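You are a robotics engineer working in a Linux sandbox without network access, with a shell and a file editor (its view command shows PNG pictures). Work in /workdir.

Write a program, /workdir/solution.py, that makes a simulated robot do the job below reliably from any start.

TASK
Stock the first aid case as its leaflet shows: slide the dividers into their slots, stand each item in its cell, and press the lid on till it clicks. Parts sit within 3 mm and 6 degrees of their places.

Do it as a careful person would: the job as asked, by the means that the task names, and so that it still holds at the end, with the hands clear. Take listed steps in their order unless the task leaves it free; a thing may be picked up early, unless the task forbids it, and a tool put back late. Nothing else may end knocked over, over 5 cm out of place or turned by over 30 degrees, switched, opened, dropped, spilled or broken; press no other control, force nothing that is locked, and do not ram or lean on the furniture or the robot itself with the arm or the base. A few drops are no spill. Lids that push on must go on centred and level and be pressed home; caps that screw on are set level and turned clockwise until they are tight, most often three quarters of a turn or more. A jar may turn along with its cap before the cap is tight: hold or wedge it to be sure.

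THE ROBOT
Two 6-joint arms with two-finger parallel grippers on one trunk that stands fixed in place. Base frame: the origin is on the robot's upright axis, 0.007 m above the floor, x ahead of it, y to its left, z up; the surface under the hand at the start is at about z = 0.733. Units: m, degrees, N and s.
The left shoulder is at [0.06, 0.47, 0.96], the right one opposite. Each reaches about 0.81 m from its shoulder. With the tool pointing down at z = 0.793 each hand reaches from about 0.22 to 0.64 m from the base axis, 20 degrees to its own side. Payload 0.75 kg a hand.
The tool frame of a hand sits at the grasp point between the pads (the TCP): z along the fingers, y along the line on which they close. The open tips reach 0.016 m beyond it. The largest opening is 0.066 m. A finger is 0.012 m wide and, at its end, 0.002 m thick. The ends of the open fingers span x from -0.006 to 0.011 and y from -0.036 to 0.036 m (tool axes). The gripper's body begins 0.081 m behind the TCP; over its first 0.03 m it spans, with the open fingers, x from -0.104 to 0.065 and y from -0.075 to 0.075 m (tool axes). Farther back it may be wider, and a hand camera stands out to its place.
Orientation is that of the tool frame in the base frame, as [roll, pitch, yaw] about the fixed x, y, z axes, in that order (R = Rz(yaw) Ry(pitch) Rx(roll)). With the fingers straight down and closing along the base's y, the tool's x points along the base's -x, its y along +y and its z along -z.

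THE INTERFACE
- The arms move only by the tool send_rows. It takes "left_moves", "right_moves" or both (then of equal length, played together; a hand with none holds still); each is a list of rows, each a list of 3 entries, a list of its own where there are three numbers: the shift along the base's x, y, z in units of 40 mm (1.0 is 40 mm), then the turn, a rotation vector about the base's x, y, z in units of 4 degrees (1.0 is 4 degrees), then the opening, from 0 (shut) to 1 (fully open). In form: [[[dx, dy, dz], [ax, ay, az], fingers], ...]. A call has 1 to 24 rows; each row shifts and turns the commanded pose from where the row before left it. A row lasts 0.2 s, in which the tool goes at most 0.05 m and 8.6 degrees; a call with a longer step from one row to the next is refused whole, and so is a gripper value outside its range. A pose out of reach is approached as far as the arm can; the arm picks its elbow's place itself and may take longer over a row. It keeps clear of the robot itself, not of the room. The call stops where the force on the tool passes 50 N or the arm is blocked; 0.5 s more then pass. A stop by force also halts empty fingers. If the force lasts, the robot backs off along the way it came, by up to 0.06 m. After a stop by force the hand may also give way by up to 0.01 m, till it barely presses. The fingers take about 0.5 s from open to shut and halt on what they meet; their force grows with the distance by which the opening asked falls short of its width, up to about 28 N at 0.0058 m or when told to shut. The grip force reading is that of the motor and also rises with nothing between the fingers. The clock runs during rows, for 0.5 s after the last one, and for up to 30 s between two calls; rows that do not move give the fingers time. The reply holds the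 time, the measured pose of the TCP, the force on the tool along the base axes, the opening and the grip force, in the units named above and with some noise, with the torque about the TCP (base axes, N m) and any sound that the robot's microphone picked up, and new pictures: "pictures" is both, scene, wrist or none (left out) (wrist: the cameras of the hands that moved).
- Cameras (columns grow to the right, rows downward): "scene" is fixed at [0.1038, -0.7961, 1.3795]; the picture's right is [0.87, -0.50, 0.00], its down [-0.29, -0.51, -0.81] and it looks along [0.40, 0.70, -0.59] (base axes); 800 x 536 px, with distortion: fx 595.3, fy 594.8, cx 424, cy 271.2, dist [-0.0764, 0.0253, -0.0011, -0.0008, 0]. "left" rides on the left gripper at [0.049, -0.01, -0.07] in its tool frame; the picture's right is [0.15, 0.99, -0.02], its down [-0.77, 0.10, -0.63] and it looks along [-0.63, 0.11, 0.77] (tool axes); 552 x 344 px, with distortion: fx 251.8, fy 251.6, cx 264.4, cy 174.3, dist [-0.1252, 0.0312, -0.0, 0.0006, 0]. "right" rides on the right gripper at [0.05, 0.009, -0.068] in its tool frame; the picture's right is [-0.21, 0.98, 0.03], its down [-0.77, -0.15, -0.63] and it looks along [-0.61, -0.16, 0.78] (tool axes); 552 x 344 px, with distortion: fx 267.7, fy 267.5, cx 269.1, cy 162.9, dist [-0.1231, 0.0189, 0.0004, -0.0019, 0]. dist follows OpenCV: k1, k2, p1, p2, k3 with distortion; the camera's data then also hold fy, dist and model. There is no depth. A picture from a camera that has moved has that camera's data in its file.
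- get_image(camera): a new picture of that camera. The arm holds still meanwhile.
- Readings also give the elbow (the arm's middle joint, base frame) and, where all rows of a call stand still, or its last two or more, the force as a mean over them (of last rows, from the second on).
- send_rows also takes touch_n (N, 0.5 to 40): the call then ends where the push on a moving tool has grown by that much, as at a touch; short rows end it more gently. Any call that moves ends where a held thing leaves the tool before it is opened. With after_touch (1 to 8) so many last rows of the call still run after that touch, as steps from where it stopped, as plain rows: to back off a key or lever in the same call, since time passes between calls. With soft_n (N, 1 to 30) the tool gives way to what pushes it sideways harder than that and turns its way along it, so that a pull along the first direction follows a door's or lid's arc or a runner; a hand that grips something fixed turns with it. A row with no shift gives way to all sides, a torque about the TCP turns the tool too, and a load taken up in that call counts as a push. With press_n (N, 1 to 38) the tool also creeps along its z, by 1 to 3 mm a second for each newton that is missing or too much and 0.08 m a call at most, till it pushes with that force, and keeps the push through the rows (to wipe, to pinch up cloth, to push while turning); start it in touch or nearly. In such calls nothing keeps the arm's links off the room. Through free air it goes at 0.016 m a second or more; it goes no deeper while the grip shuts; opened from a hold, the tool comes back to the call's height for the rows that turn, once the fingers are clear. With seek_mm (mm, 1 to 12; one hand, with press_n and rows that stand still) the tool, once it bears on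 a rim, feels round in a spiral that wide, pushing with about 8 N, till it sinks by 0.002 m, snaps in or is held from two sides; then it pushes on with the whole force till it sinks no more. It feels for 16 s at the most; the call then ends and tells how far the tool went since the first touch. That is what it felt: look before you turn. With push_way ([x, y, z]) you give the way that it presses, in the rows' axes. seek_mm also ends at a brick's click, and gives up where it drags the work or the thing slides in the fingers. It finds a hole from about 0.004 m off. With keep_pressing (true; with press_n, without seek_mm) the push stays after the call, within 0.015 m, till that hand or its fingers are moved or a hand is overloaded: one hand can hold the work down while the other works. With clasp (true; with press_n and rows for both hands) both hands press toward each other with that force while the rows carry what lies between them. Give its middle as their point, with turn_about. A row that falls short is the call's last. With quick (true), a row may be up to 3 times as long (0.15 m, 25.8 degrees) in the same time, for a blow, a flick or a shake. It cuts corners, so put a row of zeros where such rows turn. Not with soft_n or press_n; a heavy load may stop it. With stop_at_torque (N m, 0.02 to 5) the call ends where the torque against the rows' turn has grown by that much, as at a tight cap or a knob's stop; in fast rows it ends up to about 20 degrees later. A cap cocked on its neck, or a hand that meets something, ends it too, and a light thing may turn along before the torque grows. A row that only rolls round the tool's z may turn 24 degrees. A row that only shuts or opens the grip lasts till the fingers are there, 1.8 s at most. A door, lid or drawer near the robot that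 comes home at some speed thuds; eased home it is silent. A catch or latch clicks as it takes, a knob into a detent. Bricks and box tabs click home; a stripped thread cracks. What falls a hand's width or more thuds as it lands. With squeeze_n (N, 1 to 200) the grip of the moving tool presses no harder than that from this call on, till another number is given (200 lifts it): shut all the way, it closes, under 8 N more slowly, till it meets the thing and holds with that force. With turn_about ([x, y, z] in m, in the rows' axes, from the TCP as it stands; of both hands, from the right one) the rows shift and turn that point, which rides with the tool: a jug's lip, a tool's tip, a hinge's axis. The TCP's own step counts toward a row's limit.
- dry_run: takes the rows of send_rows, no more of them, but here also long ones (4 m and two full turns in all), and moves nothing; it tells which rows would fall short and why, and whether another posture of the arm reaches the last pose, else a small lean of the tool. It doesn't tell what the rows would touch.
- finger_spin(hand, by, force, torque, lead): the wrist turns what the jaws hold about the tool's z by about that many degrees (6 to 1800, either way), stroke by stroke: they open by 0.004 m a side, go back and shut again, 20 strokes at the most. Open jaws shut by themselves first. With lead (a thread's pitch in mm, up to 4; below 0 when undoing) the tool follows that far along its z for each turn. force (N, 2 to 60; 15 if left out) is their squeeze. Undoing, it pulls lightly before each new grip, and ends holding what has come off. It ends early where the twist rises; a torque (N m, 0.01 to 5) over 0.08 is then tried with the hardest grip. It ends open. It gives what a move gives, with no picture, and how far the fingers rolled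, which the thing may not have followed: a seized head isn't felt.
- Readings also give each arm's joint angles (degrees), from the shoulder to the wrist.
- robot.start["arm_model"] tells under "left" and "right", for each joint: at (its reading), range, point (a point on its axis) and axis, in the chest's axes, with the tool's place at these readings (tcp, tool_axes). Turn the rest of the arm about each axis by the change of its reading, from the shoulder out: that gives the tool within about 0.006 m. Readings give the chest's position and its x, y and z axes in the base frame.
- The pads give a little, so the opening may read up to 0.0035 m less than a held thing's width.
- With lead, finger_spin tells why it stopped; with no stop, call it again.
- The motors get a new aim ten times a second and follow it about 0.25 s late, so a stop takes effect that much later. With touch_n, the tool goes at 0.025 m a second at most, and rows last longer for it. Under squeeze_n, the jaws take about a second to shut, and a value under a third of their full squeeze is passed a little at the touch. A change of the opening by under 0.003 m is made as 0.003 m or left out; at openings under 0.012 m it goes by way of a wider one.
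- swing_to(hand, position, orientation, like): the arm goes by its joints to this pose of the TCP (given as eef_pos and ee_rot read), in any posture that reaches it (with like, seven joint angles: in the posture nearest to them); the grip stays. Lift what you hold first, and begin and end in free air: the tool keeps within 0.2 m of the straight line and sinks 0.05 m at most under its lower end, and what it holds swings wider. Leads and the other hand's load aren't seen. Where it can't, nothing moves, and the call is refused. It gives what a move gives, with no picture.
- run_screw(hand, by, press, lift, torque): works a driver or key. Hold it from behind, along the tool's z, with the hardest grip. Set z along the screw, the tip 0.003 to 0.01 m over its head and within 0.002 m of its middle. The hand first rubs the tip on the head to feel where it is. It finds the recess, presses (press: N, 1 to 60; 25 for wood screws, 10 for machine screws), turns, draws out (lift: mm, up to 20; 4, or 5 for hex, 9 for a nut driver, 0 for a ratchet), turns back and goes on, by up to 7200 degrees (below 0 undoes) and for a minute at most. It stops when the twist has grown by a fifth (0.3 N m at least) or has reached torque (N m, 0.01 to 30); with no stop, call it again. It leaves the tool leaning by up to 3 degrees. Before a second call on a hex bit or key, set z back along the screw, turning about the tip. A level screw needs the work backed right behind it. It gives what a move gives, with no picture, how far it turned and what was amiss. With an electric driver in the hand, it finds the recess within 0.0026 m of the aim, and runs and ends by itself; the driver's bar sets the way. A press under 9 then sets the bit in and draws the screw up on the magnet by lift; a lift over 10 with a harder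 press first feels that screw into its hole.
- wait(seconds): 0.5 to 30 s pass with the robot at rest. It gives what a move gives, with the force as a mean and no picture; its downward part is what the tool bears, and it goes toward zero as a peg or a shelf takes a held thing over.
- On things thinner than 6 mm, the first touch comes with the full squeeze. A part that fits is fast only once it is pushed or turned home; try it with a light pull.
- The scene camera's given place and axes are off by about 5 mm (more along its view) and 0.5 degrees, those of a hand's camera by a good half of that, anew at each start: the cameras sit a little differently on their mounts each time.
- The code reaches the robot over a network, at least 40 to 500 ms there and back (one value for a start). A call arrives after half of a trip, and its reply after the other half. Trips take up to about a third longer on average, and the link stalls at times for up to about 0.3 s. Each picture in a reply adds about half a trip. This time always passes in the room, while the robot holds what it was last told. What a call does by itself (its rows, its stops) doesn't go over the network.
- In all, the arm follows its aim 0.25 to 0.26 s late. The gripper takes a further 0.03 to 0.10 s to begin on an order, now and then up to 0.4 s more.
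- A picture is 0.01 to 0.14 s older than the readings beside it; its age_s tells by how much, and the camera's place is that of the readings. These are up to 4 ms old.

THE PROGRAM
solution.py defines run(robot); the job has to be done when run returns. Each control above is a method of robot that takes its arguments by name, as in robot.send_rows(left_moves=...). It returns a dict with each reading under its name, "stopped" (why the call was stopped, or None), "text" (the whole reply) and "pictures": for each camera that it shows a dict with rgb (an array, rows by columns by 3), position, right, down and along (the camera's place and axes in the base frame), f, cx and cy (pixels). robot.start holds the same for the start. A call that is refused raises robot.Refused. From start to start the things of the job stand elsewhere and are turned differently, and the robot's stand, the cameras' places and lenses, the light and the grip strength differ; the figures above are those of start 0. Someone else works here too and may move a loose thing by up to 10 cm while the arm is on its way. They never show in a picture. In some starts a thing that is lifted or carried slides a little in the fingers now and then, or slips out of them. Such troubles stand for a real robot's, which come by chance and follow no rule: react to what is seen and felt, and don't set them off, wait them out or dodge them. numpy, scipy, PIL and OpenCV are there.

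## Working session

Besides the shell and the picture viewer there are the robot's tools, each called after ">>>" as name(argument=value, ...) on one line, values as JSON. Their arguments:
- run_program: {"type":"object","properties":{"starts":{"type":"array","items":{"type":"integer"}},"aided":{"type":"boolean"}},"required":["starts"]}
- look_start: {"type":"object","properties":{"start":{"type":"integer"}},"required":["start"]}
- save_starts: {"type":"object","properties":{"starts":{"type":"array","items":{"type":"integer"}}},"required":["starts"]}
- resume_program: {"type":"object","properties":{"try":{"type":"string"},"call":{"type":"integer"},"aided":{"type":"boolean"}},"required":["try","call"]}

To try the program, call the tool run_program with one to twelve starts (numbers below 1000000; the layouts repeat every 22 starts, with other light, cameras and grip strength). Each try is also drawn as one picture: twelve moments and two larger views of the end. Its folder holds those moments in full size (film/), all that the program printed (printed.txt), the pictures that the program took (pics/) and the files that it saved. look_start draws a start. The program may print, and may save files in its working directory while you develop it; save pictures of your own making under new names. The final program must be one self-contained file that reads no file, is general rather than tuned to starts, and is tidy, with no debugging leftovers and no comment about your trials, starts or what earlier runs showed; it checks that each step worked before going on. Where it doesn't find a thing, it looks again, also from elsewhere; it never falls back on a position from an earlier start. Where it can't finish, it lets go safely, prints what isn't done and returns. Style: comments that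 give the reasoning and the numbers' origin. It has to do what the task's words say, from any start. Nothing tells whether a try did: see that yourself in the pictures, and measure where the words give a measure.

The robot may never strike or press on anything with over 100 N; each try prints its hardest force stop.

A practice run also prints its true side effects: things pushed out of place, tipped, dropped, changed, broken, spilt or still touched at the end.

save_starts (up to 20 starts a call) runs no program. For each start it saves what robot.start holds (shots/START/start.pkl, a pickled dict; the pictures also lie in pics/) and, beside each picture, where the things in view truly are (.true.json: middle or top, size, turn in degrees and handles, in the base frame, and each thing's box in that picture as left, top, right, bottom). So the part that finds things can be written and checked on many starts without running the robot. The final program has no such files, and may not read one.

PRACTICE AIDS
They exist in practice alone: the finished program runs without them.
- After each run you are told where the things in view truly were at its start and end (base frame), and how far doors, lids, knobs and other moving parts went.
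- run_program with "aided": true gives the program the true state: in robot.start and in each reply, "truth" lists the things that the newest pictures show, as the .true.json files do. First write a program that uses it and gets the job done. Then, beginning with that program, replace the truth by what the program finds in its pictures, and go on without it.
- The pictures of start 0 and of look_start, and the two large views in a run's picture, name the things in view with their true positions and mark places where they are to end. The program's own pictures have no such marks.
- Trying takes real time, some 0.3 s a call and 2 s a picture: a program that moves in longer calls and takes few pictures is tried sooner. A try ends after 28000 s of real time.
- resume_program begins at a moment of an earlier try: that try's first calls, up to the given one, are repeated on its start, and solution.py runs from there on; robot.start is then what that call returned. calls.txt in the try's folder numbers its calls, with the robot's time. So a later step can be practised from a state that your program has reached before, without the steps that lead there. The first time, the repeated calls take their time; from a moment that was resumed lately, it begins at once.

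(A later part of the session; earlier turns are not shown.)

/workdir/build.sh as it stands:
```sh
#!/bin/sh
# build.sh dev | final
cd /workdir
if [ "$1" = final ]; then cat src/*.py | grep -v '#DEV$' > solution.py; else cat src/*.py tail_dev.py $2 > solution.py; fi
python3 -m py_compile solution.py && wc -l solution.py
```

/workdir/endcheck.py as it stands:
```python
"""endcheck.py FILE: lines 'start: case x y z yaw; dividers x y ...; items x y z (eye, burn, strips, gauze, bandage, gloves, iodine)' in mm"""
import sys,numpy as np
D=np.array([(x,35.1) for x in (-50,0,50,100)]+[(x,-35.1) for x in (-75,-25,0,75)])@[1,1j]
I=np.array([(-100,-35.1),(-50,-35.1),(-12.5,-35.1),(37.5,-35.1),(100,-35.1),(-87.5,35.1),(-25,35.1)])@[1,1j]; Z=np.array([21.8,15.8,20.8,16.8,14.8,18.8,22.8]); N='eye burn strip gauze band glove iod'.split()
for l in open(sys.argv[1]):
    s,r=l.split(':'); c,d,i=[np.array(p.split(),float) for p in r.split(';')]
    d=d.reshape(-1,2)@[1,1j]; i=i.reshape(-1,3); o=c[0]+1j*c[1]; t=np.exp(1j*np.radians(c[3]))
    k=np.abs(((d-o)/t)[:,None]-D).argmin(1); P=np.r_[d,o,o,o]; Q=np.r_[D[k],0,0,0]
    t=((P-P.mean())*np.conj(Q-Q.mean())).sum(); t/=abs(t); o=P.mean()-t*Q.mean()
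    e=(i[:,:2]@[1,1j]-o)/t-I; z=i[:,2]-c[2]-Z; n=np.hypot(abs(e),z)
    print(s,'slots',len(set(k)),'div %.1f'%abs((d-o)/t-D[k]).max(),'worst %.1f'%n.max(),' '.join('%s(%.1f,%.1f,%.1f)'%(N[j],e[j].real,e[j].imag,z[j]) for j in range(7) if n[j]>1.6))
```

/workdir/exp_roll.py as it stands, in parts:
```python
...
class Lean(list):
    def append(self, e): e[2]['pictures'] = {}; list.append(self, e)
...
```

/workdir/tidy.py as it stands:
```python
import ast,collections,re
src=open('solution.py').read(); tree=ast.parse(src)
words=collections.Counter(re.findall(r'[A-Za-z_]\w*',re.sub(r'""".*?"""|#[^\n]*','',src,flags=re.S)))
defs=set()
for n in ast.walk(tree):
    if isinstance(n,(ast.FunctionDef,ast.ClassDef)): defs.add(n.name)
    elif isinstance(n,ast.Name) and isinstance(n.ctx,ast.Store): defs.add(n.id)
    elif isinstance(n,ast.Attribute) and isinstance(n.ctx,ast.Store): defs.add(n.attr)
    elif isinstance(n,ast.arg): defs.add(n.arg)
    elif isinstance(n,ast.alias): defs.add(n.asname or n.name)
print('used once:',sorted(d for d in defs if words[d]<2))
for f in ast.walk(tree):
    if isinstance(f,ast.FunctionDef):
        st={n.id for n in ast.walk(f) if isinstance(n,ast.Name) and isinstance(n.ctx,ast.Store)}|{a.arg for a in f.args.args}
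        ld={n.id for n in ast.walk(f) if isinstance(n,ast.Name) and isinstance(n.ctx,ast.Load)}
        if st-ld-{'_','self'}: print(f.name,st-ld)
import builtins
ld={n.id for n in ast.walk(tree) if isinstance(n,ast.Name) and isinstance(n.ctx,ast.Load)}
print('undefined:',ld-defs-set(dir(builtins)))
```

```bash
cd /workdir && sed -n '/DROPPED/,$p' runs/087_start346/log.txt | grep 'take \|MISHAP\|UNSEATED\|SET DOWN\|FINAL\|TEXT h\|fit lid\| gap ' | cut -c1-140; echo "346: 350 49 751.5 -69; 383 62 309 60 318 36 345 -34 365 108 401 15 419 -32 291 106; 283 130 773 300 82 767 312 48 772 331 1 768 353 -58 766 352 144 770 375 84 774" > e087.tmp; python3 endcheck.py e087.tmp; ./build.sh final && python3 tidy.py && awk 'length>120' solution.py && cp solution.py final_v8.py && rm -rf src_v10 && cp -r src src_v10; diff final_v7.py final_v8.py
```

```text
518 MISHAP the lid has slipped from the fingers
522    fit lid (330.7 -10.3 738.9 y121.8 t0.0) s0.46 c0.91 n658
522    fit lid (296.0 14.8 744.9 y122.4 t0.0) s0.43 c0.93 n570
522    fit lid (282.3 3.6 748.2 y120.8 t0.0) s0.43 c0.91 n612
522    fit lid (292.1 -3.1 734.7 y122.0 t0.0) s0.39 c0.90 n591
522    fit lid (336.4 32.6 736.2 y89.0 t0.0) s0.41 c0.85 n587
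522    fit lid (324.2 33.3 774.6 y121.8 t30.2) s0.77 c1.00 n683
522 take lid right (324.2 33.3 774.6 y-58.2 t30.2) cost 2.1 tip [ 1.  -4.1 68.8] axis [  8.7 -34.1 -93.6]
530    gap 16.7 29.4
532 SET DOWN (586.5 -202.2 735.0 y101.9 t0.0)
547 UNSEATED cold spray can
551 UNSEATED eye wash bottle
551 MISHAP the cold spray can has shifted in its cell
551 take cold spray can left (417.8 -7.0 738.5 y-54.5 t0.3) cost -1.3 tip [ 0.  0. 43.] axis [ 25.9   0.  -96.6]
557    gap 39.1 6.7
567 take eye wash bottle left (287.0 129.9 739.4 y-54.1 t0.4) cost -2.3 tip [ 0.  0. 37.] axis [   0.    0. -100.]
573    gap 38.4 6.4
582 take lid right (586.5 -202.2 735.0 y101.9 t0.0) cost 3.2 tip [ 4.1 -2.  68.9] axis [ 34.2 -16.3 -92.5]
585 MISHAP the lid is not where it was
588    fit lid (598.4 -197.7 738.8 y101.7 t0.0) s0.58 c1.00 n633
591 take lid right (598.4 -197.7 738.8 y-78.3 t0.0) cost 4.9 tip [-1.   4.1 68.8] axis [ -8.7  34.1 -93.6]
599    gap 16.0 29.4
613 TEXT heard: snap
621 FINAL 
346 slots 8 div 0.6 worst 1.5 
2211 solution.py
used once: ['run']
undefined: {'trouble', 'refusal', 'mishap'}
1417a1418,1423
> def rolled(lid, angles):
>     """The lid turned about its handle's bar, 80 mm up, by each of these angles (degrees)."""
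>     bar = pose((0, 0, 80 * MM))
>     return [lid.at(lid.frame @ bar @ pose(turn=(angle * DEG, 0, 0)) @ inverse(bar)) for angle in angles]
> 
> 
1447a1454,1456
>     def nearest_arm(self, place):
>         return min(self.free_arms, key=lambda arm: np.linalg.norm(place - arm.chain.shoulder))
> 
1599a1609,1612
>         # The lid is found by its handle, which hardly shows how far it has tipped.
>         lids = [fit.thing for fit in fits if fit.thing.kind is LID and fallen]
>         for lid in sorted(lids, key=lambda lid: -Fit(lid.sign.at(lid.frame), views, (), SHIFTED, (2,)).evidence)[:2]:
>             fits += [best_fit(guess, views, self.hiders(), TUMBLED / 2) for guess in rolled(lid, range(-45, 46, 5))]
1642,1643c1655
<             arm = min(self.free_arms, key=lambda arm: np.linalg.norm(place - arm.chain.shoulder))
<             if not (views := list(self.looks(arm, place, 0.3, FROM_ABOVE))):
---
>             if not (views := list(self.looks(self.nearest_arm(place), place, 0.3, FROM_ABOVE))):
1694a1707
>         self.lid_place = None                   # where the lid last lay beside the case
1841c1854
<         arm.move(raised(tool, lift), pace=0.3 * lift, free=thing.kind is not LID)
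---
>         arm.move(raised(tool, lift), pace=min(0.3 * lift, 0.012), free=thing.kind is not LID)
1859,1862c1872,1873
<             bar = pose((0, 0, 80 * MM))
<             for roll in np.arange(-12, 13, 2) * DEG:
<                 frame = guess.frame @ bar @ pose(turn=(roll, 0, 0)) @ inverse(bar)
<                 fit = best_fit(guess.at(frame), [view], hiders, freedom * SLID)
---
>             for lid in rolled(guess, range(-12, 13, 2)):
>                 fit = best_fit(lid, [view], hiders, freedom * SLID)
2060,2061c2071,2072
<     def inspect(self, arm, seats, distance, leeway=0.0):
<         """Checks in two or three views that the parts sit well. The others are loose again, or missing.
---
>     def doubtful(self, arm, seats, distance, leeway):
>         """Those of the seats in which two or three views don't show the part sitting well, each with its fit.
2082,2083c2093,2098
<                 return
<         for seat in filter(fits.get, seats):
---
>                 break
>         return {seat: fits[seat] for seat in filter(fits.get, seats)}
> 
>     def inspect(self, arm, seat, leeway=0.0):
>         """Checks from near that the part sits well. If not, it is loose again, or missing."""
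>         for fit in self.doubtful(arm, [seat], 0.2, leeway).values():
2085c2100
<             if (fit := fits[seat]).confirmed:
---
>             if fit.confirmed:
2092,2094c2107,2113
<         """Makes sure that none has been pushed aside since it was put in."""
<         items = [seat for seat in self.seats if seat.kind in ITEMS]
<         self.inspect(self.free_arms[0], items, 0.28, leeway=0.3 * MM)
---
>         """Makes sure that none has been pushed aside since it was put in.
> 
>         From afar a low item may show only as a sliver behind a tall one, so a closer look has the last word.
>         """
>         items, leeway = [seat for seat in self.seats if seat.kind in ITEMS], 0.3 * MM
>         for seat in self.doubtful(self.free_arms[0], items, 0.28, leeway):
>             self.inspect(self.nearest_arm(carry(self.case.frame, seat.middle)), seat, leeway)
2097a2117,2131
>     def uncover(self):
>         """A lid that has dropped on the case hides the items and may have shoved them, so it is laid back."""
>         for lid in [thing for thing in self.loose if thing.kind is LID]:
>             beside = Terrain(0, [lid]).room(self.case.frame[None], 0.85 * FOOT)[0] > 0      # with 1 cm for errors
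>             if beside or self.lid_place is None:
>                 self.lid_place = lid.frame
>                 continue
>             move = plan_move(self.arms, lid, self.lid_place, self.terrain(lid))
>             if np.isinf(move.cost):
>                 self.loose.remove(lid)
>                 raise Mishap('no grip takes the lid off the case')
>             lowest = carry(lid.frame, lid.corners)[:, 2].min() - self.tracker.table
>             self.take(move, lift=0.1 - lowest)      # 2 cm over the tallest item
>             self.set_down(move.arm, move.goal)
> 
2102a2137
>         self.uncover()
2122c2157
<             self.inspect(move.arm, [seat], 0.2)
---
>             self.inspect(move.arm, seat)
```

```bash
cd /workdir && cmp solution.py final_v8.py && echo "solution.py = final_v8" && grep -c 'DEV\|note(' solution.py; ls runs | grep -E 'start(277|279|28[0-7])$'
```

```text
solution.py = final_v8
0
```

>>> run_program(starts=[264,276,277,279,280,281,282,283,284,285,286,287])

```text
start 264: the program ran to its end; ended at 1473 s after 528 calls; force stops 0; side effects: none; picture: runs/088_start264/film.png
truly, at the start (base frame, m): first aid case middle [0.492, 0.014, 0.751], turned -85.0 degrees; case divider middle [0.328, -0.207, 0.759], turned -82.0 degrees; case divider middle [0.338, -0.269, 0.759], turned 93.0 degrees; case divider middle [0.34, -0.345, 0.759], turned 95.0 degrees; case divider middle [0.345, -0.409, 0.759], turned -87.0 degrees; case divider middle [0.397, -0.212, 0.759], turned 95.0 degrees; case divider middle [0.409, -0.285, 0.759], turned 99.0 degrees; case divider middle [0.382, -0.326, 0.759], turned 91.0 degrees; case divider middle [0.413, -0.404, 0.759], turned 95.0 degrees; eye wash bottle middle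 [0.325, 0.208, 0.77], turned -135.0 degrees; burn gel jar middle [0.336, 0.39, 0.764], turned 94.0 degrees; bandage strip box middle [0.482, 0.225, 0.769], turned -83.0 degrees; gauze pad box middle [0.456, 0.418, 0.765], turned -165.0 degrees; elastic bandage middle [0.407, 0.246, 0.764]; exam glove box middle [0.476, 0.319, 0.767], turned 62.0 degrees; iodine bottle middle [0.388, 0.347, 0.771], turned -101.0 degrees
truly, at the end (base frame, m): first aid case middle [0.421, 0.018, 0.751], turned -33.0 degrees; case divider middle [0.398, 0.075, 0.761], turned -34.0 degrees; case divider middle [0.482, 0.02, 0.761], turned 146.0 degrees; case divider middle [0.381, 0.003, 0.761], turned -33.0 degrees; case divider middle [0.44, 0.048, 0.761], turned 146.0 degrees; case divider middle [0.523, -0.007, 0.761], turned 147.0 degrees; case divider middle [0.402, -0.011, 0.761], turned 147.0 degrees; case divider middle [0.339, 0.031, 0.761], turned 146.0 degrees; eye wash bottle middle [0.318, 0.043, 0.773], turned -141.0 degrees; burn gel jar middle [0.36, 0.015, 0.767], turned 82.0 degrees; bandage strip box middle [0.39, -0.004, 0.772], turned -33.0 degrees; gauze pad box middle [0.433, -0.032, 0.768], turned 147.0 degrees; elastic bandage middle [0.486, -0.068, 0.765]; exam glove box middle [0.367, 0.096, 0.77], turned -34.0 degrees; iodine bottle middle [0.419, 0.06, 0.774], turned -61.0 degrees; cotton ball jar middle [0.461, 0.033, 0.767], turned 38.0 degrees
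Trying again, as the burn gel jar has slipped from the fingers.
The case is stocked, its lid has clicked home, and the hands are clear.

start 276: the program ran to its end; ended at 1321 s after 494 calls; force stops 1, the hardest at 50 N; side effects: none; picture: runs/088_start276/film.png
truly, at the start (base frame, m): first aid case middle [0.533, 0.135, 0.767], turned -82.0 degrees; case divider middle [0.4, -0.086, 0.775], turned 91.0 degrees; case divider middle [0.4, -0.137, 0.775], turned 93.0 degrees; case divider middle [0.395, -0.205, 0.775], turned 96.0 degrees; case divider middle [0.393, -0.263, 0.775], turned 99.0 degrees; case divider middle [0.454, -0.073, 0.775], turned 87.0 degrees; case divider middle [0.477, -0.157, 0.775], turned 92.0 degrees; case divider middle [0.474, -0.237, 0.775], turned 72.0 degrees; case divider middle [0.456, -0.297, 0.775], turned 83.0 degrees; eye wash bottle middle [0.434, 0.376, 0.787], turned -127.0 degrees; burn gel jar middle [0.465, 0.523, 0.781], turned 114.0 degrees; bandage strip box middle [0.543, 0.363, 0.786], turned -102.0 degrees; gauze pad box middle [0.529, 0.544, 0.782], turned 144.0 degrees; elastic bandage middle [0.368, 0.33, 0.781]; exam glove box middle [0.526, 0.43, 0.784], turned 102.0 degrees; iodine bottle middle [0.433, 0.478, 0.788], turned 38.0 degrees
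truly, at the end (base frame, m): first aid case middle [0.432, 0.041, 0.767], turned 1.0 degrees; case divider middle [0.381, 0.075, 0.777], turned -179.0 degrees; case divider middle [0.481, 0.077, 0.777], turned -179.0 degrees; case divider middle [0.408, 0.005, 0.777], turned -179.0 degrees; case divider middle [0.508, 0.008, 0.777], turned -179.0 degrees; case divider middle [0.431, 0.076, 0.777], turned -179.0 degrees; case divider middle [0.532, 0.078, 0.777], turned -179.0 degrees; case divider middle [0.358, 0.005, 0.777], turned -179.0 degrees; case divider middle [0.433, 0.006, 0.777], turned -179.0 degrees; eye wash bottle middle [0.332, 0.003, 0.789], turned -141.0 degrees; burn gel jar middle [0.383, 0.004, 0.783], turned 53.0 degrees; bandage strip box middle [0.419, 0.004, 0.788], turned -179.0 degrees; gauze pad box middle [0.469, 0.006, 0.784], turned -179.0 degrees; elastic bandage middle [0.531, 0.007, 0.782]; exam glove box middle [0.343, 0.075, 0.786], turned -179.0 degrees; iodine bottle middle [0.407, 0.076, 0.79], turned -4.0 degrees
The case is stocked, its lid has clicked home, and the hands are clear.

start 277: the program ran to its end; ended at 1210 s after 495 calls; force stops 0; side effects: none; picture: runs/088_start277/film.png
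truly, at the start (base frame, m): first aid case middle [0.492, 0.231, 0.758], turned -68.0 degrees; case divider middle [0.379, -0.034, 0.765], turned 112.0 degrees; case divider middle [0.363, -0.071, 0.765], turned 103.0 degrees; case divider middle [0.372, -0.132, 0.765], turned 95.0 degrees; case divider middle [0.407, -0.194, 0.765], turned 79.0 degrees; case divider middle [0.425, -0.004, 0.765], turned 88.0 degrees; case divider middle [0.449, -0.093, 0.765], turned 101.0 degrees; case divider middle [0.464, -0.154, 0.765], turned 111.0 degrees; case divider middle [0.454, -0.228, 0.765], turned -90.0 degrees; eye wash bottle middle [0.279, 0.474, 0.777], turned -136.0 degrees; burn gel jar middle [0.262, 0.57, 0.771], turned -137.0 degrees; bandage strip box middle [0.403, 0.398, 0.776], turned 104.0 degrees; gauze pad box middle [0.437, 0.487, 0.772], turned 8.0 degrees; elastic bandage middle [0.371, 0.471, 0.771]; exam glove box middle [0.424, 0.604, 0.774], turned 95.0 degrees; iodine bottle middle [0.33, 0.578, 0.778], turned 101.0 degrees
truly, at the end (base frame, m): first aid case middle [0.389, 0.112, 0.758], turned 10.0 degrees; case divider middle [0.395, 0.077, 0.767], turned -170.0 degrees; case divider middle [0.432, 0.156, 0.767], turned -169.0 degrees; case divider middle [0.382, 0.146, 0.767], turned -170.0 degrees; case divider middle [0.481, 0.165, 0.767], turned -170.0 degrees; case divider middle [0.333, 0.138, 0.767], turned 10.0 degrees; case divider middle [0.37, 0.074, 0.767], turned -170.0 degrees; case divider middle [0.321, 0.065, 0.767], turned -170.0 degrees; case divider middle [0.469, 0.092, 0.767], turned 10.0 degrees; eye wash bottle middle [0.297, 0.059, 0.779], turned -145.0 degrees; burn gel jar middle [0.346, 0.068,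 0.773], turned -161.0 degrees; bandage strip box middle [0.382, 0.075, 0.778], turned -170.0 degrees; gauze pad box middle [0.432, 0.084, 0.774], turned 10.0 degrees; elastic bandage middle [0.493, 0.096, 0.773]; exam glove box middle [0.296, 0.131, 0.776], turned 10.0 degrees; iodine bottle middle [0.358, 0.142, 0.78], turned 138.0 degrees
The case is stocked, its lid has clicked home, and the hands are clear.

start 279: the program ran to its end; ended at 1217 s after 466 calls; force stops 0; side effects: none; picture: runs/088_start279/film.png
truly, at the start (base frame, m): first aid case middle [0.506, 0.132, 0.765], turned -84.0 degrees; case divider middle [0.377, -0.146, 0.773], turned 110.0 degrees; case divider middle [0.386, -0.188, 0.773], turned -56.0 degrees; case divider middle [0.407, -0.26, 0.773], turned 111.0 degrees; case divider middle [0.441, -0.312, 0.773], turned 122.0 degrees; case divider middle [0.436, -0.142, 0.773], turned 111.0 degrees; case divider middle [0.465, -0.206, 0.773], turned 112.0 degrees; case divider middle [0.475, -0.23, 0.773], turned 105.0 degrees; case divider middle [0.501, -0.327, 0.773], turned 93.0 degrees; eye wash bottle middle [0.24, 0.392, 0.785], turned -23.0 degrees; burn gel jar middle [0.32, 0.498, 0.779], turned 2.0 degrees; bandage strip box middle [0.43, 0.314, 0.784], turned 98.0 degrees; gauze pad box middle [0.397, 0.523, 0.78], turned 78.0 degrees; elastic bandage middle [0.265, 0.291, 0.778]; exam glove box middle [0.417, 0.426, 0.782], turned -68.0 degrees; iodine bottle middle [0.327, 0.356, 0.786], turned 68.0 degrees
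truly, at the end (base frame, m): first aid case middle [0.322, 0.053, 0.765], turned -73.0 degrees; case divider middle [0.282, 0.066, 0.775], turned 107.0 degrees; case divider middle [0.266, 0.114, 0.775], turned 107.0 degrees; case divider middle [0.356, 0.063, 0.775], turned 107.0 degrees; case divider middle [0.386, -0.032, 0.775], turned 107.0 degrees; case divider middle [0.341, 0.111, 0.775], turned 107.0 degrees; case divider middle [0.311, -0.029, 0.775], turned 107.0 degrees; case divider middle [0.289, 0.042, 0.775], turned 107.0 degrees; case divider middle [0.371, 0.016, 0.775], turned 107.0 degrees; eye wash bottle middle [0.259, 0.137, 0.787], turned -96.0 degrees; burn gel jar middle [0.275, 0.09, 0.781], turned -59.0 degrees; bandage strip box middle [0.285, 0.056, 0.786], turned 107.0 degrees; gauze pad box middle [0.3, 0.006, 0.782], turned -73.0 degrees; elastic bandage middle [0.318, -0.054, 0.78]; exam glove box middle [0.331, 0.147, 0.784], turned -73.0 degrees; iodine bottle middle [0.349, 0.087, 0.788], turned 69.0 degrees
Trying again, as the lid is not where it was.
The case is stocked, its lid has clicked home, and the hands are clear.

start 280: the program ran to its end; ended at 1176 s after 494 calls; force stops 0; side effects: none; picture: runs/088_start280/film.png
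truly, at the start (base frame, m): first aid case middle [0.459, 0.116, 0.752], turned -80.0 degrees; case divider middle [0.368, -0.126, 0.759], turned 91.0 degrees; case divider middle [0.388, -0.234, 0.759], turned 109.0 degrees; case divider middle [0.399, -0.276, 0.759], turned 102.0 degrees; case divider middle [0.399, -0.323, 0.759], turned 108.0 degrees; case divider middle [0.437, -0.111, 0.759], turned 101.0 degrees; case divider middle [0.457, -0.22, 0.759], turned 91.0 degrees; case divider middle [0.459, -0.287, 0.759], turned 98.0 degrees; case divider middle [0.47, -0.34, 0.759], turned 101.0 degrees; eye wash bottle middle [0.361, 0.332, 0.771], turned 136.0 degrees; burn gel jar middle [0.256, 0.437, 0.765], turned -120.0 degrees; bandage strip box middle [0.445, 0.333, 0.77], turned -18.0 degrees; gauze pad box middle [0.406, 0.466, 0.766], turned 99.0 degrees; elastic bandage middle [0.345, 0.422, 0.764]; exam glove box middle [0.423, 0.393, 0.768], turned -168.0 degrees; iodine bottle middle [0.298, 0.363, 0.772], turned 55.0 degrees
truly, at the end (base frame, m): first aid case middle [0.355, 0.04, 0.752], turned -67.0 degrees; case divider middle [0.367, 0.099, 0.761], turned 113.0 degrees; case divider middle [0.314, 0.049, 0.761], turned 113.0 degrees; case divider middle [0.324, 0.026, 0.761], turned 113.0 degrees; case divider middle [0.353, -0.043, 0.761], turned 113.0 degrees; case divider middle [0.388, 0.053, 0.761], turned 113.0 degrees; case divider middle [0.408, 0.008, 0.761], turned 114.0 degrees; case divider middle [0.428, -0.038, 0.761], turned 114.0 degrees; case divider middle [0.293, 0.094, 0.761], turned 113.0 degrees; eye wash bottle middle [0.284, 0.117, 0.773], turned 114.0 degrees; burn gel jar middle [0.304, 0.071, 0.767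], turned -158.0 degrees; bandage strip box middle [0.317, 0.038, 0.772], turned -67.0 degrees; gauze pad box middle [0.337, -0.009, 0.768], turned 113.0 degrees; elastic bandage middle [0.361, -0.067, 0.766]; exam glove box middle [0.354, 0.135, 0.77], turned 113.0 degrees; iodine bottle middle [0.378, 0.076, 0.774], turned 32.0 degrees
The case is stocked, its lid has clicked home, and the hands are clear.

start 281: the program ran to its end; ended at 1241 s after 471 calls; force stops 0; side effects: none; picture: runs/088_start281/film.png
truly, at the start (base frame, m): first aid case middle [0.539, -0.001, 0.753], turned -96.0 degrees; case divider middle [0.404, -0.168, 0.761], turned 74.0 degrees; case divider middle [0.35, -0.241, 0.761], turned 74.0 degrees; case divider middle [0.342, -0.272, 0.761], turned 56.0 degrees; case divider middle [0.304, -0.369, 0.761], turned 63.0 degrees; case divider middle [0.451, -0.202, 0.761], turned 66.0 degrees; case divider middle [0.413, -0.273, 0.761], turned 71.0 degrees; case divider middle [0.399, -0.319, 0.761], turned 66.0 degrees; case divider middle [0.37, -0.366, 0.761], turned 67.0 degrees; eye wash bottle middle [0.434, 0.297, 0.773], turned -100.0 degrees; burn gel jar middle [0.534, 0.242, 0.767], turned 105.0 degrees; bandage strip box middle [0.589, 0.212, 0.772], turned 94.0 degrees; gauze pad box middle [0.595, 0.278, 0.768], turned -28.0 degrees; elastic bandage middle [0.516, 0.318, 0.767]; exam glove box middle [0.598, 0.367, 0.77], turned -135.0 degrees; iodine bottle middle [0.442, 0.388, 0.774], turned 49.0 degrees
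truly, at the end (base frame, m): first aid case middle [0.422, 0.024, 0.753], turned -11.0 degrees; case divider middle [0.429, 0.058, 0.763], turned 169.0 degrees; case divider middle [0.416, -0.011, 0.763], turned 169.0 degrees; case divider middle [0.489, -0.025, 0.763], turned 169.0 degrees; case divider middle [0.527, 0.038, 0.763], turned -11.0 degrees; case divider middle [0.478, 0.048, 0.763], turned 169.0 degrees; case divider middle [0.342, 0.003, 0.763], turned 169.0 degrees; case divider middle [0.391, -0.006, 0.763], turned 169.0 degrees; case divider middle [0.38, 0.067, 0.763], turned 169.0 degrees; eye wash bottle middle [0.316, 0.008, 0.775], turned -108.0 degrees; burn gel jar middle [0.366, -0.001, 0.769], turned 92.0 degrees; bandage strip box middle [0.403, -0.009, 0.774], turned 169.0 degrees; gauze pad box middle [0.451, -0.018, 0.77], turned -11.0 degrees; elastic bandage middle [0.514, -0.031, 0.768]; exam glove box middle [0.343, 0.075, 0.772], turned 169.0 degrees; iodine bottle middle [0.405, 0.062, 0.776], turned 39.0 degrees
Trying again, as the burn gel jar is not where it was.
The case is stocked, its lid has clicked home, and the hands are clear.

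start 282: the program ran to its end; ended at 1262 s after 462 calls; force stops 0; side effects: none; picture: runs/088_start282/film.png
truly, at the start (base frame, m): first aid case middle [0.498, 0.106, 0.767], turned -62.0 degrees; case divider middle [0.379, -0.151, 0.775], turned 102.0 degrees; case divider middle [0.403, -0.209, 0.775], turned 129.0 degrees; case divider middle [0.427, -0.291, 0.775], turned 111.0 degrees; case divider middle [0.444, -0.333, 0.775], turned 117.0 degrees; case divider middle [0.452, -0.155, 0.775], turned 119.0 degrees; case divider middle [0.459, -0.232, 0.775], turned 103.0 degrees; case divider middle [0.463, -0.258, 0.775], turned 98.0 degrees; case divider middle [0.524, -0.339, 0.775], turned 111.0 degrees; eye wash bottle middle [0.292, 0.314, 0.787], turned -23.0 degrees; burn gel jar middle [0.342, 0.498, 0.781], turned -1.0 degrees; bandage strip box middle [0.462, 0.318, 0.786], turned 46.0 degrees; gauze pad box middle [0.416, 0.51, 0.782], turned -106.0 degrees; elastic bandage middle [0.296, 0.469, 0.78]; exam glove box middle [0.441, 0.404, 0.784], turned 110.0 degrees; iodine bottle middle [0.347, 0.422, 0.788], turned -82.0 degrees
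truly, at the end (base frame, m): first aid case middle [0.367, 0.048, 0.767], turned -68.0 degrees; case divider middle [0.382, 0.107, 0.777], turned 112.0 degrees; case divider middle [0.437, -0.032, 0.777], turned 112.0 degrees; case divider middle [0.326, 0.058, 0.777], turned 112.0 degrees; case divider middle [0.307, 0.104, 0.777], turned 112.0 degrees; case divider middle [0.419, 0.015, 0.777], turned 112.0 degrees; case divider middle [0.363, -0.035, 0.777], turned 112.0 degrees; case divider middle [0.335, 0.034, 0.777], turned 112.0 degrees; case divider middle [0.4, 0.061, 0.777], turned 112.0 degrees; eye wash bottle middle [0.297, 0.127, 0.789], turned -46.0 degrees; burn gel jar middle [0.317, 0.08, 0.783], turned -54.0 degrees; bandage strip box middle [0.331, 0.046, 0.788], turned -68.0 degrees; gauze pad box middle [0.349, -0.001, 0.784], turned 112.0 degrees; elastic bandage middle [0.372, -0.058, 0.782]; exam glove box middle [0.368, 0.142, 0.786], turned 111.0 degrees; iodine bottle middle [0.391, 0.084, 0.79], turned -75.0 degrees
Trying again, as the cold spray can is not where it was.
The case is stocked, its lid has clicked home, and the hands are clear.

start 283: the program ran to its end; ended at 1272 s after 485 calls; force stops 0; side effects: none; picture: runs/088_start283/film.png
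truly, at the start (base frame, m): first aid case middle [0.494, 0.007, 0.752], turned -103.0 degrees; case divider middle [0.327, -0.185, 0.76], turned 82.0 degrees; case divider middle [0.304, -0.275, 0.76], turned 80.0 degrees; case divider middle [0.281, -0.335, 0.76], turned -93.0 degrees; case divider middle [0.28, -0.402, 0.76], turned 89.0 degrees; case divider middle [0.381, -0.224, 0.76], turned 92.0 degrees; case divider middle [0.379, -0.262, 0.76], turned 70.0 degrees; case divider middle [0.358, -0.319, 0.76], turned 103.0 degrees; case divider middle [0.368, -0.377, 0.76], turned 64.0 degrees; eye wash bottle middle [0.516, 0.419, 0.772], turned -37.0 degrees; burn gel jar middle [0.488, 0.332, 0.766], turned -74.0 degrees; bandage strip box middle [0.558, 0.193, 0.771], turned 82.0 degrees; gauze pad box middle [0.577, 0.266, 0.767], turned 62.0 degrees; elastic bandage middle [0.446, 0.415, 0.765]; exam glove box middle [0.599, 0.414, 0.769], turned -21.0 degrees; iodine bottle middle [0.508, 0.268, 0.773], turned -35.0 degrees
truly, at the end (base frame, m): first aid case middle [0.436, -0.014, 0.752], turned -43.0 degrees; case divider middle [0.423, 0.046, 0.762], turned 137.0 degrees; case divider middle [0.46, 0.012, 0.762], turned 137.0 degrees; case divider middle [0.413, -0.039, 0.762], turned -43.0 degrees; case divider middle [0.358, 0.012, 0.762], turned 137.0 degrees; case divider middle [0.533, -0.056, 0.762], turned -43.0 degrees; case divider middle [0.394, -0.022, 0.762], turned 137.0 degrees; case divider middle [0.497, -0.022, 0.762], turned 137.0 degrees; eye wash bottle middle [0.339, 0.028, 0.774], turned -81.0 degrees; burn gel jar middle [0.377, -0.005, 0.768], turned -116.0 degrees; bandage strip box middle [0.402, -0.03, 0.773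], turned 137.0 degrees; gauze pad box middle [0.439, -0.065, 0.769], turned -43.0 degrees; elastic bandage middle [0.487, -0.107, 0.767]; exam glove box middle [0.396, 0.073, 0.771], turned -43.0 degrees; iodine bottle middle [0.442, 0.028, 0.775], turned -50.0 degrees; cotton ball jar middle [0.478, -0.004, 0.768], turned 156.0 degrees
The case is stocked, its lid has clicked home, and the hands are clear.

start 284: the program ran to its end; ended at 1278 s after 493 calls; force stops 0; side effects: none; picture: runs/088_start284/film.png
truly, at the start (base frame, m): first aid case middle [0.505, 0.036, 0.761], turned -103.0 degrees; case divider middle [0.34, -0.186, 0.769], turned 89.0 degrees; case divider middle [0.33, -0.206, 0.769], turned 91.0 degrees; case divider middle [0.313, -0.309, 0.769], turned 71.0 degrees; case divider middle [0.312, -0.327, 0.769], turned 74.0 degrees; case divider middle [0.408, -0.18, 0.769], turned 83.0 degrees; case divider middle [0.404, -0.247, 0.769], turned 83.0 degrees; case divider middle [0.409, -0.284, 0.769], turned 93.0 degrees; case divider middle [0.374, -0.381, 0.769], turned 66.0 degrees; eye wash bottle middle [0.451, 0.457, 0.781], turned -174.0 degrees; burn gel jar middle [0.367, 0.352, 0.775], turned -12.0 degrees; bandage strip box middle [0.509, 0.266, 0.78], turned 91.0 degrees; gauze pad box middle [0.51, 0.347, 0.776], turned 42.0 degrees; elastic bandage middle [0.422, 0.31, 0.774]; exam glove box middle [0.519, 0.446, 0.778], turned -93.0 degrees; iodine bottle middle [0.427, 0.371, 0.782], turned -175.0 degrees
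truly, at the end (base frame, m): first aid case middle [0.406, 0.053, 0.761], turned 52.0 degrees; case divider middle [0.418, 0.011, 0.771], turned -128.0 degrees; case divider middle [0.386, -0.027, 0.771], turned -129.0 degrees; case divider middle [0.434, 0.031, 0.771], turned -129.0 degrees; case divider middle [0.48, 0.089, 0.771], turned -128.0 degrees; case divider middle [0.347, 0.036, 0.771], turned -128.0 degrees; case divider middle [0.379, 0.074, 0.771], turned -128.0 degrees; case divider middle [0.442, 0.153, 0.771], turned -128.0 degrees; case divider middle [0.41, 0.114, 0.771], turned -128.0 degrees; eye wash bottle middle [0.372, -0.047, 0.783], turned 130.0 degrees; burn gel jar middle [0.402, -0.008, 0.777], turned 73.0 degrees; bandage strip box middle [0.426, 0.02, 0.782], turned -129.0 degrees; gauze pad box middle [0.458, 0.061, 0.778], turned -129.0 degrees; elastic bandage middle [0.495, 0.109, 0.776]; exam glove box middle [0.324, 0.006, 0.78], turned 52.0 degrees; iodine bottle middle [0.364, 0.055, 0.784], turned 84.0 degrees
The case is stocked, its lid has clicked home, and the hands are clear.

start 285: the program ran to its end; ended at 1280 s after 503 calls; force stops 0; side effects: none; picture: runs/088_start285/film.png
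truly, at the start (base frame, m): first aid case middle [0.478, 0.18, 0.764], turned -90.0 degrees; case divider middle [0.358, -0.052, 0.772], turned 97.0 degrees; case divider middle [0.381, -0.098, 0.772], turned -71.0 degrees; case divider middle [0.362, -0.164, 0.772], turned 83.0 degrees; case divider middle [0.383, -0.242, 0.772], turned -81.0 degrees; case divider middle [0.425, -0.043, 0.772], turned 98.0 degrees; case divider middle [0.434, -0.106, 0.772], turned 97.0 degrees; case divider middle [0.444, -0.18, 0.772], turned 107.0 degrees; case divider middle [0.453, -0.245, 0.772], turned 108.0 degrees; eye wash bottle middle [0.28, 0.399, 0.784], turned -25.0 degrees; burn gel jar middle [0.263, 0.456, 0.778], turned 57.0 degrees; bandage strip box middle [0.366, 0.36, 0.783], turned -82.0 degrees; gauze pad box middle [0.431, 0.562, 0.779], turned -135.0 degrees; elastic bandage middle [0.263, 0.519, 0.777]; exam glove box middle [0.447, 0.496, 0.781], turned -152.0 degrees; iodine bottle middle [0.371, 0.505, 0.785], turned -86.0 degrees
truly, at the end (base frame, m): first aid case middle [0.373, 0.088, 0.764], turned 11.0 degrees; case divider middle [0.316, 0.112, 0.774], turned -169.0 degrees; case divider middle [0.464, 0.141, 0.774], turned 11.0 degrees; case divider middle [0.415, 0.131, 0.774], turned -169.0 degrees; case divider middle [0.379, 0.053, 0.774], turned 11.0 degrees; case divider middle [0.366, 0.122, 0.774], turned -169.0 degrees; case divider middle [0.306, 0.039, 0.774], turned -169.0 degrees; case divider middle [0.355, 0.049, 0.774], turned -169.0 degrees; case divider middle [0.453, 0.067, 0.774], turned -169.0 degrees; eye wash bottle middle [0.281, 0.033, 0.786], turned 33.0 degrees; burn gel jar middle [0.329, 0.043, 0.78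], turned 55.0 degrees; bandage strip box middle [0.366, 0.05, 0.785], turned 11.0 degrees; gauze pad box middle [0.415, 0.061, 0.781], turned -169.0 degrees; elastic bandage middle [0.477, 0.073, 0.779]; exam glove box middle [0.279, 0.106, 0.783], turned -169.0 degrees; iodine bottle middle [0.342, 0.117, 0.787], turned 5.0 degrees
The case is stocked, its lid has clicked home, and the hands are clear.

start 286: the program ran to its end; ended at 1317 s after 483 calls; force stops 0; side effects: none; picture: runs/088_start286/film.png
truly, at the start (base frame, m): first aid case middle [0.492, 0.014, 0.751], turned -85.0 degrees; case divider middle [0.328, -0.207, 0.759], turned -82.0 degrees; case divider middle [0.338, -0.269, 0.759], turned 93.0 degrees; case divider middle [0.34, -0.345, 0.759], turned 95.0 degrees; case divider middle [0.345, -0.409, 0.759], turned -87.0 degrees; case divider middle [0.397, -0.212, 0.759], turned 95.0 degrees; case divider middle [0.409, -0.285, 0.759], turned 99.0 degrees; case divider middle [0.382, -0.326, 0.759], turned 91.0 degrees; case divider middle [0.413, -0.404, 0.759], turned 95.0 degrees; eye wash bottle middle [0.325, 0.208, 0.77], turned -135.0 degrees; burn gel jar middle [0.336, 0.39, 0.764], turned 94.0 degrees; bandage strip box middle [0.482, 0.225, 0.769], turned -83.0 degrees; gauze pad box middle [0.456, 0.418, 0.765], turned -165.0 degrees; elastic bandage middle [0.407, 0.246, 0.764]; exam glove box middle [0.476, 0.319, 0.767], turned 62.0 degrees; iodine bottle middle [0.388, 0.347, 0.771], turned -101.0 degrees
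truly, at the end (base frame, m): first aid case middle [0.403, -0.006, 0.751], turned -41.0 degrees; case divider middle [0.389, 0.054, 0.761], turned -41.0 degrees; case divider middle [0.464, -0.012, 0.761], turned 139.0 degrees; case divider middle [0.436, -0.081, 0.761], turned 139.0 degrees; case divider middle [0.324, 0.018, 0.761], turned -42.0 degrees; case divider middle [0.426, 0.021, 0.761], turned 139.0 degrees; case divider middle [0.361, -0.015, 0.761], turned 138.0 degrees; case divider middle [0.38, -0.032, 0.761], turned 138.0 degrees; case divider middle [0.501, -0.045, 0.761], turned 139.0 degrees; eye wash bottle middle [0.304, 0.033, 0.773], turned -150.0 degrees; burn gel jar middle [0.343, 0.0, 0.767], turned 82.0 degrees; bandage strip box middle [0.37, -0.023, 0.772], turned -41.0 degrees; gauze pad box middle [0.408, -0.057, 0.768], turned 139.0 degrees; elastic bandage middle [0.454, -0.097, 0.766]; exam glove box middle [0.36, 0.078, 0.77], turned -41.0 degrees; iodine bottle middle [0.407, 0.037, 0.774], turned -73.0 degrees
The case is stocked, its lid has clicked home, and the hands are clear.

start 287: the program ran to its end; ended at 1229 s after 502 calls; force stops 0; side effects: none; picture: runs/088_start287/film.png
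truly, at the start (base frame, m): first aid case middle [0.57, 0.122, 0.762], turned -92.0 degrees; case divider middle [0.451, -0.14, 0.77], turned 96.0 degrees; case divider middle [0.449, -0.166, 0.77], turned 86.0 degrees; case divider middle [0.461, -0.231, 0.77], turned 91.0 degrees; case divider middle [0.454, -0.275, 0.77], turned 107.0 degrees; case divider middle [0.497, -0.115, 0.77], turned 76.0 degrees; case divider middle [0.525, -0.19, 0.77], turned 96.0 degrees; case divider middle [0.517, -0.25, 0.77], turned 99.0 degrees; case divider middle [0.509, -0.313, 0.77], turned 77.0 degrees; eye wash bottle middle [0.414, 0.307, 0.782], turned 93.0 degrees; burn gel jar middle [0.464, 0.512, 0.776], turned 8.0 degrees; bandage strip box middle [0.59, 0.335, 0.781], turned 110.0 degrees; gauze pad box middle [0.579, 0.403, 0.777], turned -169.0 degrees; elastic bandage middle [0.48, 0.444, 0.775]; exam glove box middle [0.551, 0.527, 0.779], turned 168.0 degrees; iodine bottle middle [0.483, 0.375, 0.783], turned 132.0 degrees
truly, at the end (base frame, m): first aid case middle [0.458, 0.034, 0.762], turned 2.0 degrees; case divider middle [0.459, -0.002, 0.772], turned -178.0 degrees; case divider middle [0.534, 0.001, 0.772], turned -178.0 degrees; case divider middle [0.406, 0.066, 0.772], turned -178.0 degrees; case divider middle [0.434, -0.003, 0.772], turned -178.0 degrees; case divider middle [0.456, 0.069, 0.772], turned -178.0 degrees; case divider middle [0.557, 0.072, 0.772], turned -178.0 degrees; case divider middle [0.384, -0.005, 0.772], turned -178.0 degrees; case divider middle [0.506, 0.071, 0.772], turned -177.0 degrees; eye wash bottle middle [0.36, -0.005, 0.784], turned 95.0 degrees; burn gel jar middle [0.409, -0.004, 0.778], turned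 -18.0 degrees; bandage strip box middle [0.445, -0.003, 0.783], turned -178.0 degrees; gauze pad box middle [0.497, 0.001, 0.779], turned -178.0 degrees; elastic bandage middle [0.558, 0.004, 0.777]; exam glove box middle [0.37, 0.065, 0.781], turned -178.0 degrees; iodine bottle middle [0.432, 0.068, 0.785], turned 133.0 degrees
The case is stocked, its lid has clicked home, and the hands are clear.
```

```bash
cd /workdir && cat > e088.txt <<'EOF'
264: 421 18 751 -33; 398 75 482 20 381 3 440 48 523 -7 402 -11 339 31; 318 43 773 360 15 767 390 -4 772 433 -32 768 486 -68 765 367 96 770 419 60 774
276: 432 41 767 1; 381 75 481 77 408 5 508 8 431 76 532 78 358 5 433 6; 332 3 789 383 4 783 419 4 788 469 6 784 531 7 782 343 75 786 407 76 790
277: 389 112 757.5 10; 395 77 432 156 382 146 481 165 333 138 370 74 321 65 469 92; 297 59 779 346 68 773 382 75 778 432 84 774 493 96 773 296 131 776 358 142 780
279: 322 53 765 -73; 282 66 266 114 356 63 386 -32 341 111 311 -29 289 42 371 16; 259 137 787 275 90 781 285 56 786 300 6 782 318 -54 780 331 147 784 349 87 788
280: 355 40 751.5 -67; 367 99 314 49 324 26 353 -43 388 53 408 8 428 -38 293 94; 284 117 773 304 71 767 317 38 772 337 -9 768 361 -67 766 354 135 770 378 76 774
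281: 422 24 753 -11; 429 58 416 -11 489 -25 527 38 478 48 342 3 391 -6 380 67; 316 8 775 366 -1 769 403 -9 774 451 -18 770 514 -31 768 343 75 772 405 62 776
282: 367 48 767 -68; 382 107 437 -32 326 58 307 104 419 15 363 -35 335 34 400 61; 297 127 789 317 80 783 331 46 788 349 -1 784 372 -58 782 368 142 786 391 84 790
283: 436 -14 752 -43; 423 46 460 12 413 -39 358 12 533 -56 394 -22 497 -22; 339 28 774 377 -5 768 402 -30 773 439 -65 769 487 -107 767 396 73 771 442 28 775
284: 406 53 761 52; 418 11 386 -27 434 31 480 89 347 36 379 74 442 153 410 114; 372 -47 783 402 -8 777 426 20 782 458 61 778 495 109 776 324 6 780 364 55 784
285: 373 88 764 11; 316 112 464 141 415 131 379 53 366 122 306 39 355 49 453 67; 281 33 786 329 43 780 366 50 785 415 61 781 477 73 779 279 106 783 342 117 787
286: 403 -6 751 -41; 389 54 464 -12 436 -81 324 18 426 21 361 -15 380 -32 501 -45; 304 33 773 343 0 767 370 -23 772 408 -57 768 454 -97 766 360 78 770 407 37 774
287: 458 34 762 2; 459 -2 534 1 406 66 434 -3 456 69 557 72 384 -5 506 71; 360 -5 784 409 -4 778 445 -3 783 497 1 779 558 4 777 370 65 781 432 68 785
EOF
python3 endcheck.py e088.txt
python3 - <<'EOF'
import cv2,glob,numpy as np
T=[]
for f in sorted(glob.glob('/workdir/runs/088_*/film.png')):
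    im=cv2.imread(f)[400:600,970:1270]; im=cv2.resize(im[10:170,50:260],None,fx=1.9,fy=1.9,interpolation=cv2.INTER_CUBIC); cv2.putText(im,f.split('start')[1][:3],(4,22),0,.7,(0,0,255),2); T.append(im)
cv2.imwrite('/workdir/end088.png',np.vstack([np.hstack(T[k:k+4]) for k in (0,4,8)]))
EOF
cmp solution.py final_v8.py && echo same; grep -nE 'open\(|pickle|imread|imwrite|truth|DEV' solution.py; grep -n '^import\|^from' solution.py; sed -n 1,22p solution.py
```

```text
264 slots 7 div 0.8 worst 2.4 band(1.9,-1.2,-0.8)
276 slots 8 div 0.7 worst 2.2 strip(-1.4,-1.7,0.2) band(-1.8,-1.0,0.2)
277 slots 8 div 1.0 worst 1.0 
279 slots 8 div 0.7 worst 1.8 strip(-1.7,0.4,0.2)
280 slots 8 div 0.9 worst 2.6 strip(-1.4,-0.8,-0.3) band(-0.0,-2.6,-0.3) glove(-0.4,1.8,-0.3)
281 slots 8 div 0.7 worst 1.4 
282 slots 8 div 0.7 worst 1.3 
283 slots 7 div 0.8 worst 1.6 band(0.8,1.4,0.2)
284 slots 8 div 1.0 worst 1.5 
285 slots 8 div 1.1 worst 1.4 
286 slots 8 div 0.5 worst 1.6 
287 slots 8 div 0.9 worst 2.0 strip(-1.7,-0.8,0.2) band(-1.0,1.7,0.2)
same
14:import collections
15:import contextlib
16:import copy
17:import functools
18:import itertools
20:import cv2
21:import numpy as np
22:from scipy import linalg, ndimage
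23:from scipy.sparse import csgraph
24:from scipy.spatial import ConvexHull
25:from scipy.spatial.transform import Rotation
"""Stocks the first aid case as its leaflet shows: the dividers, then the items, then the lid.

The arms are soft and their readings are some millimetres and degrees off, which is more than the parts
allow. So everything is located by matching its shape to the edges in the hands' pictures, and each fine
move is aimed from a close picture that shows the fingers, the part and its goal together.

1. Views of the case from all round calibrate each arm; then the leaflet is read and the parts are found.
2. The case is slid to where the arms reach all of its cells.
3. Each part is picked up, measured in the fingers, put in, and checked in fresh views. What has been
   moved or has slipped is searched for, and what sits badly is shifted in its cell or put in anew.
4. After a last check of all items the lid is pressed on till its click is heard.
"""

import collections
import contextlib
import copy
import functools
import itertools

import cv2
import numpy as np
from scipy import linalg, ndimage
```

View /workdir/end088.png

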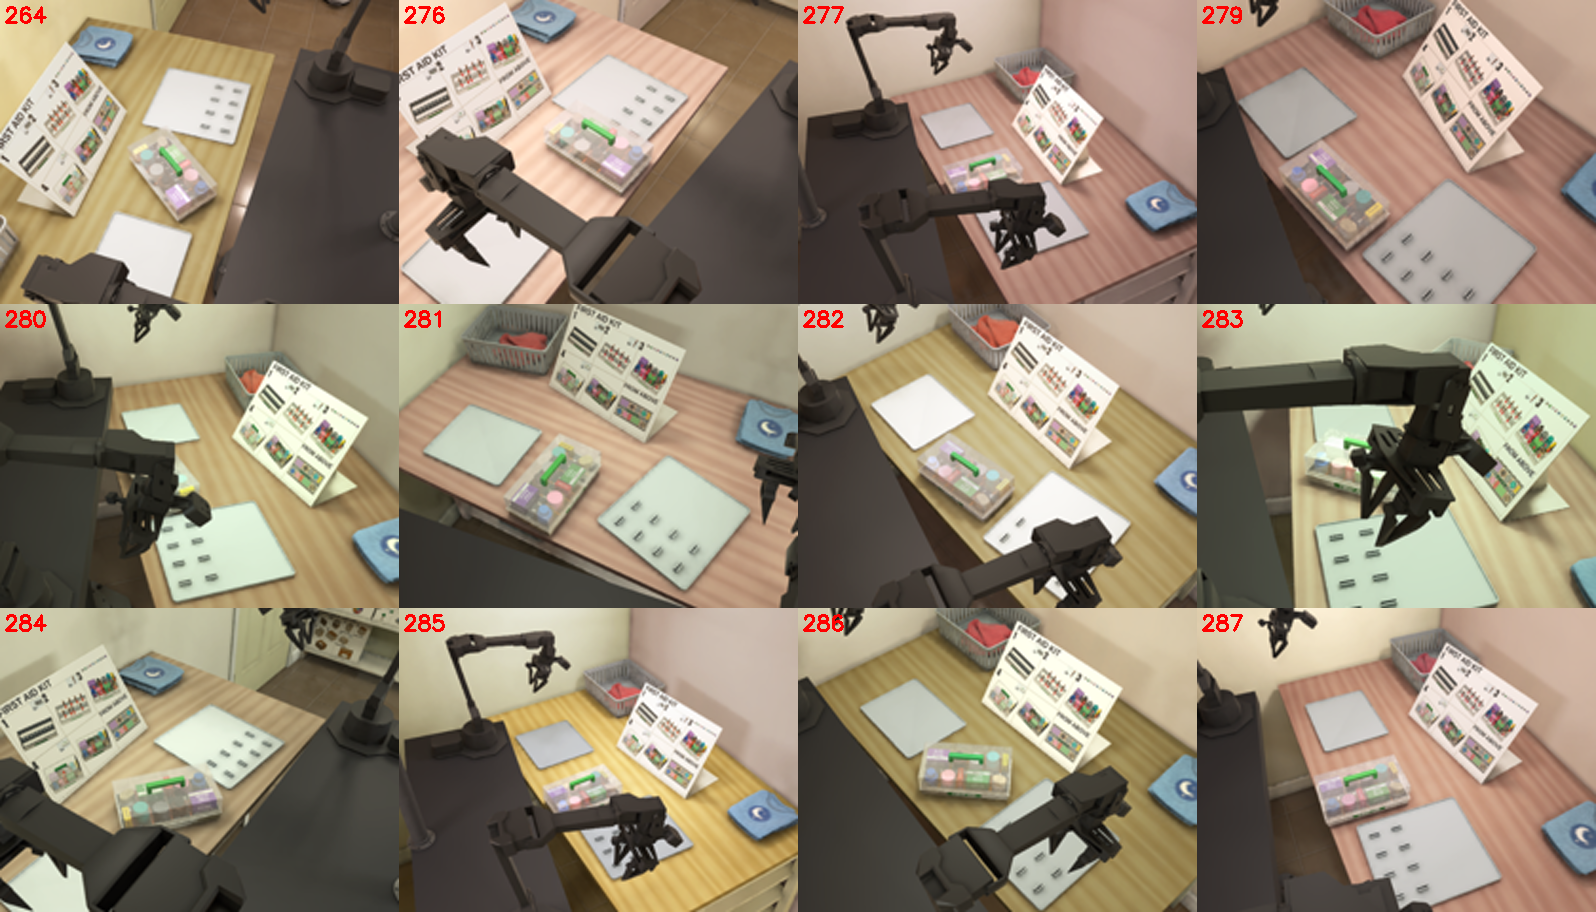

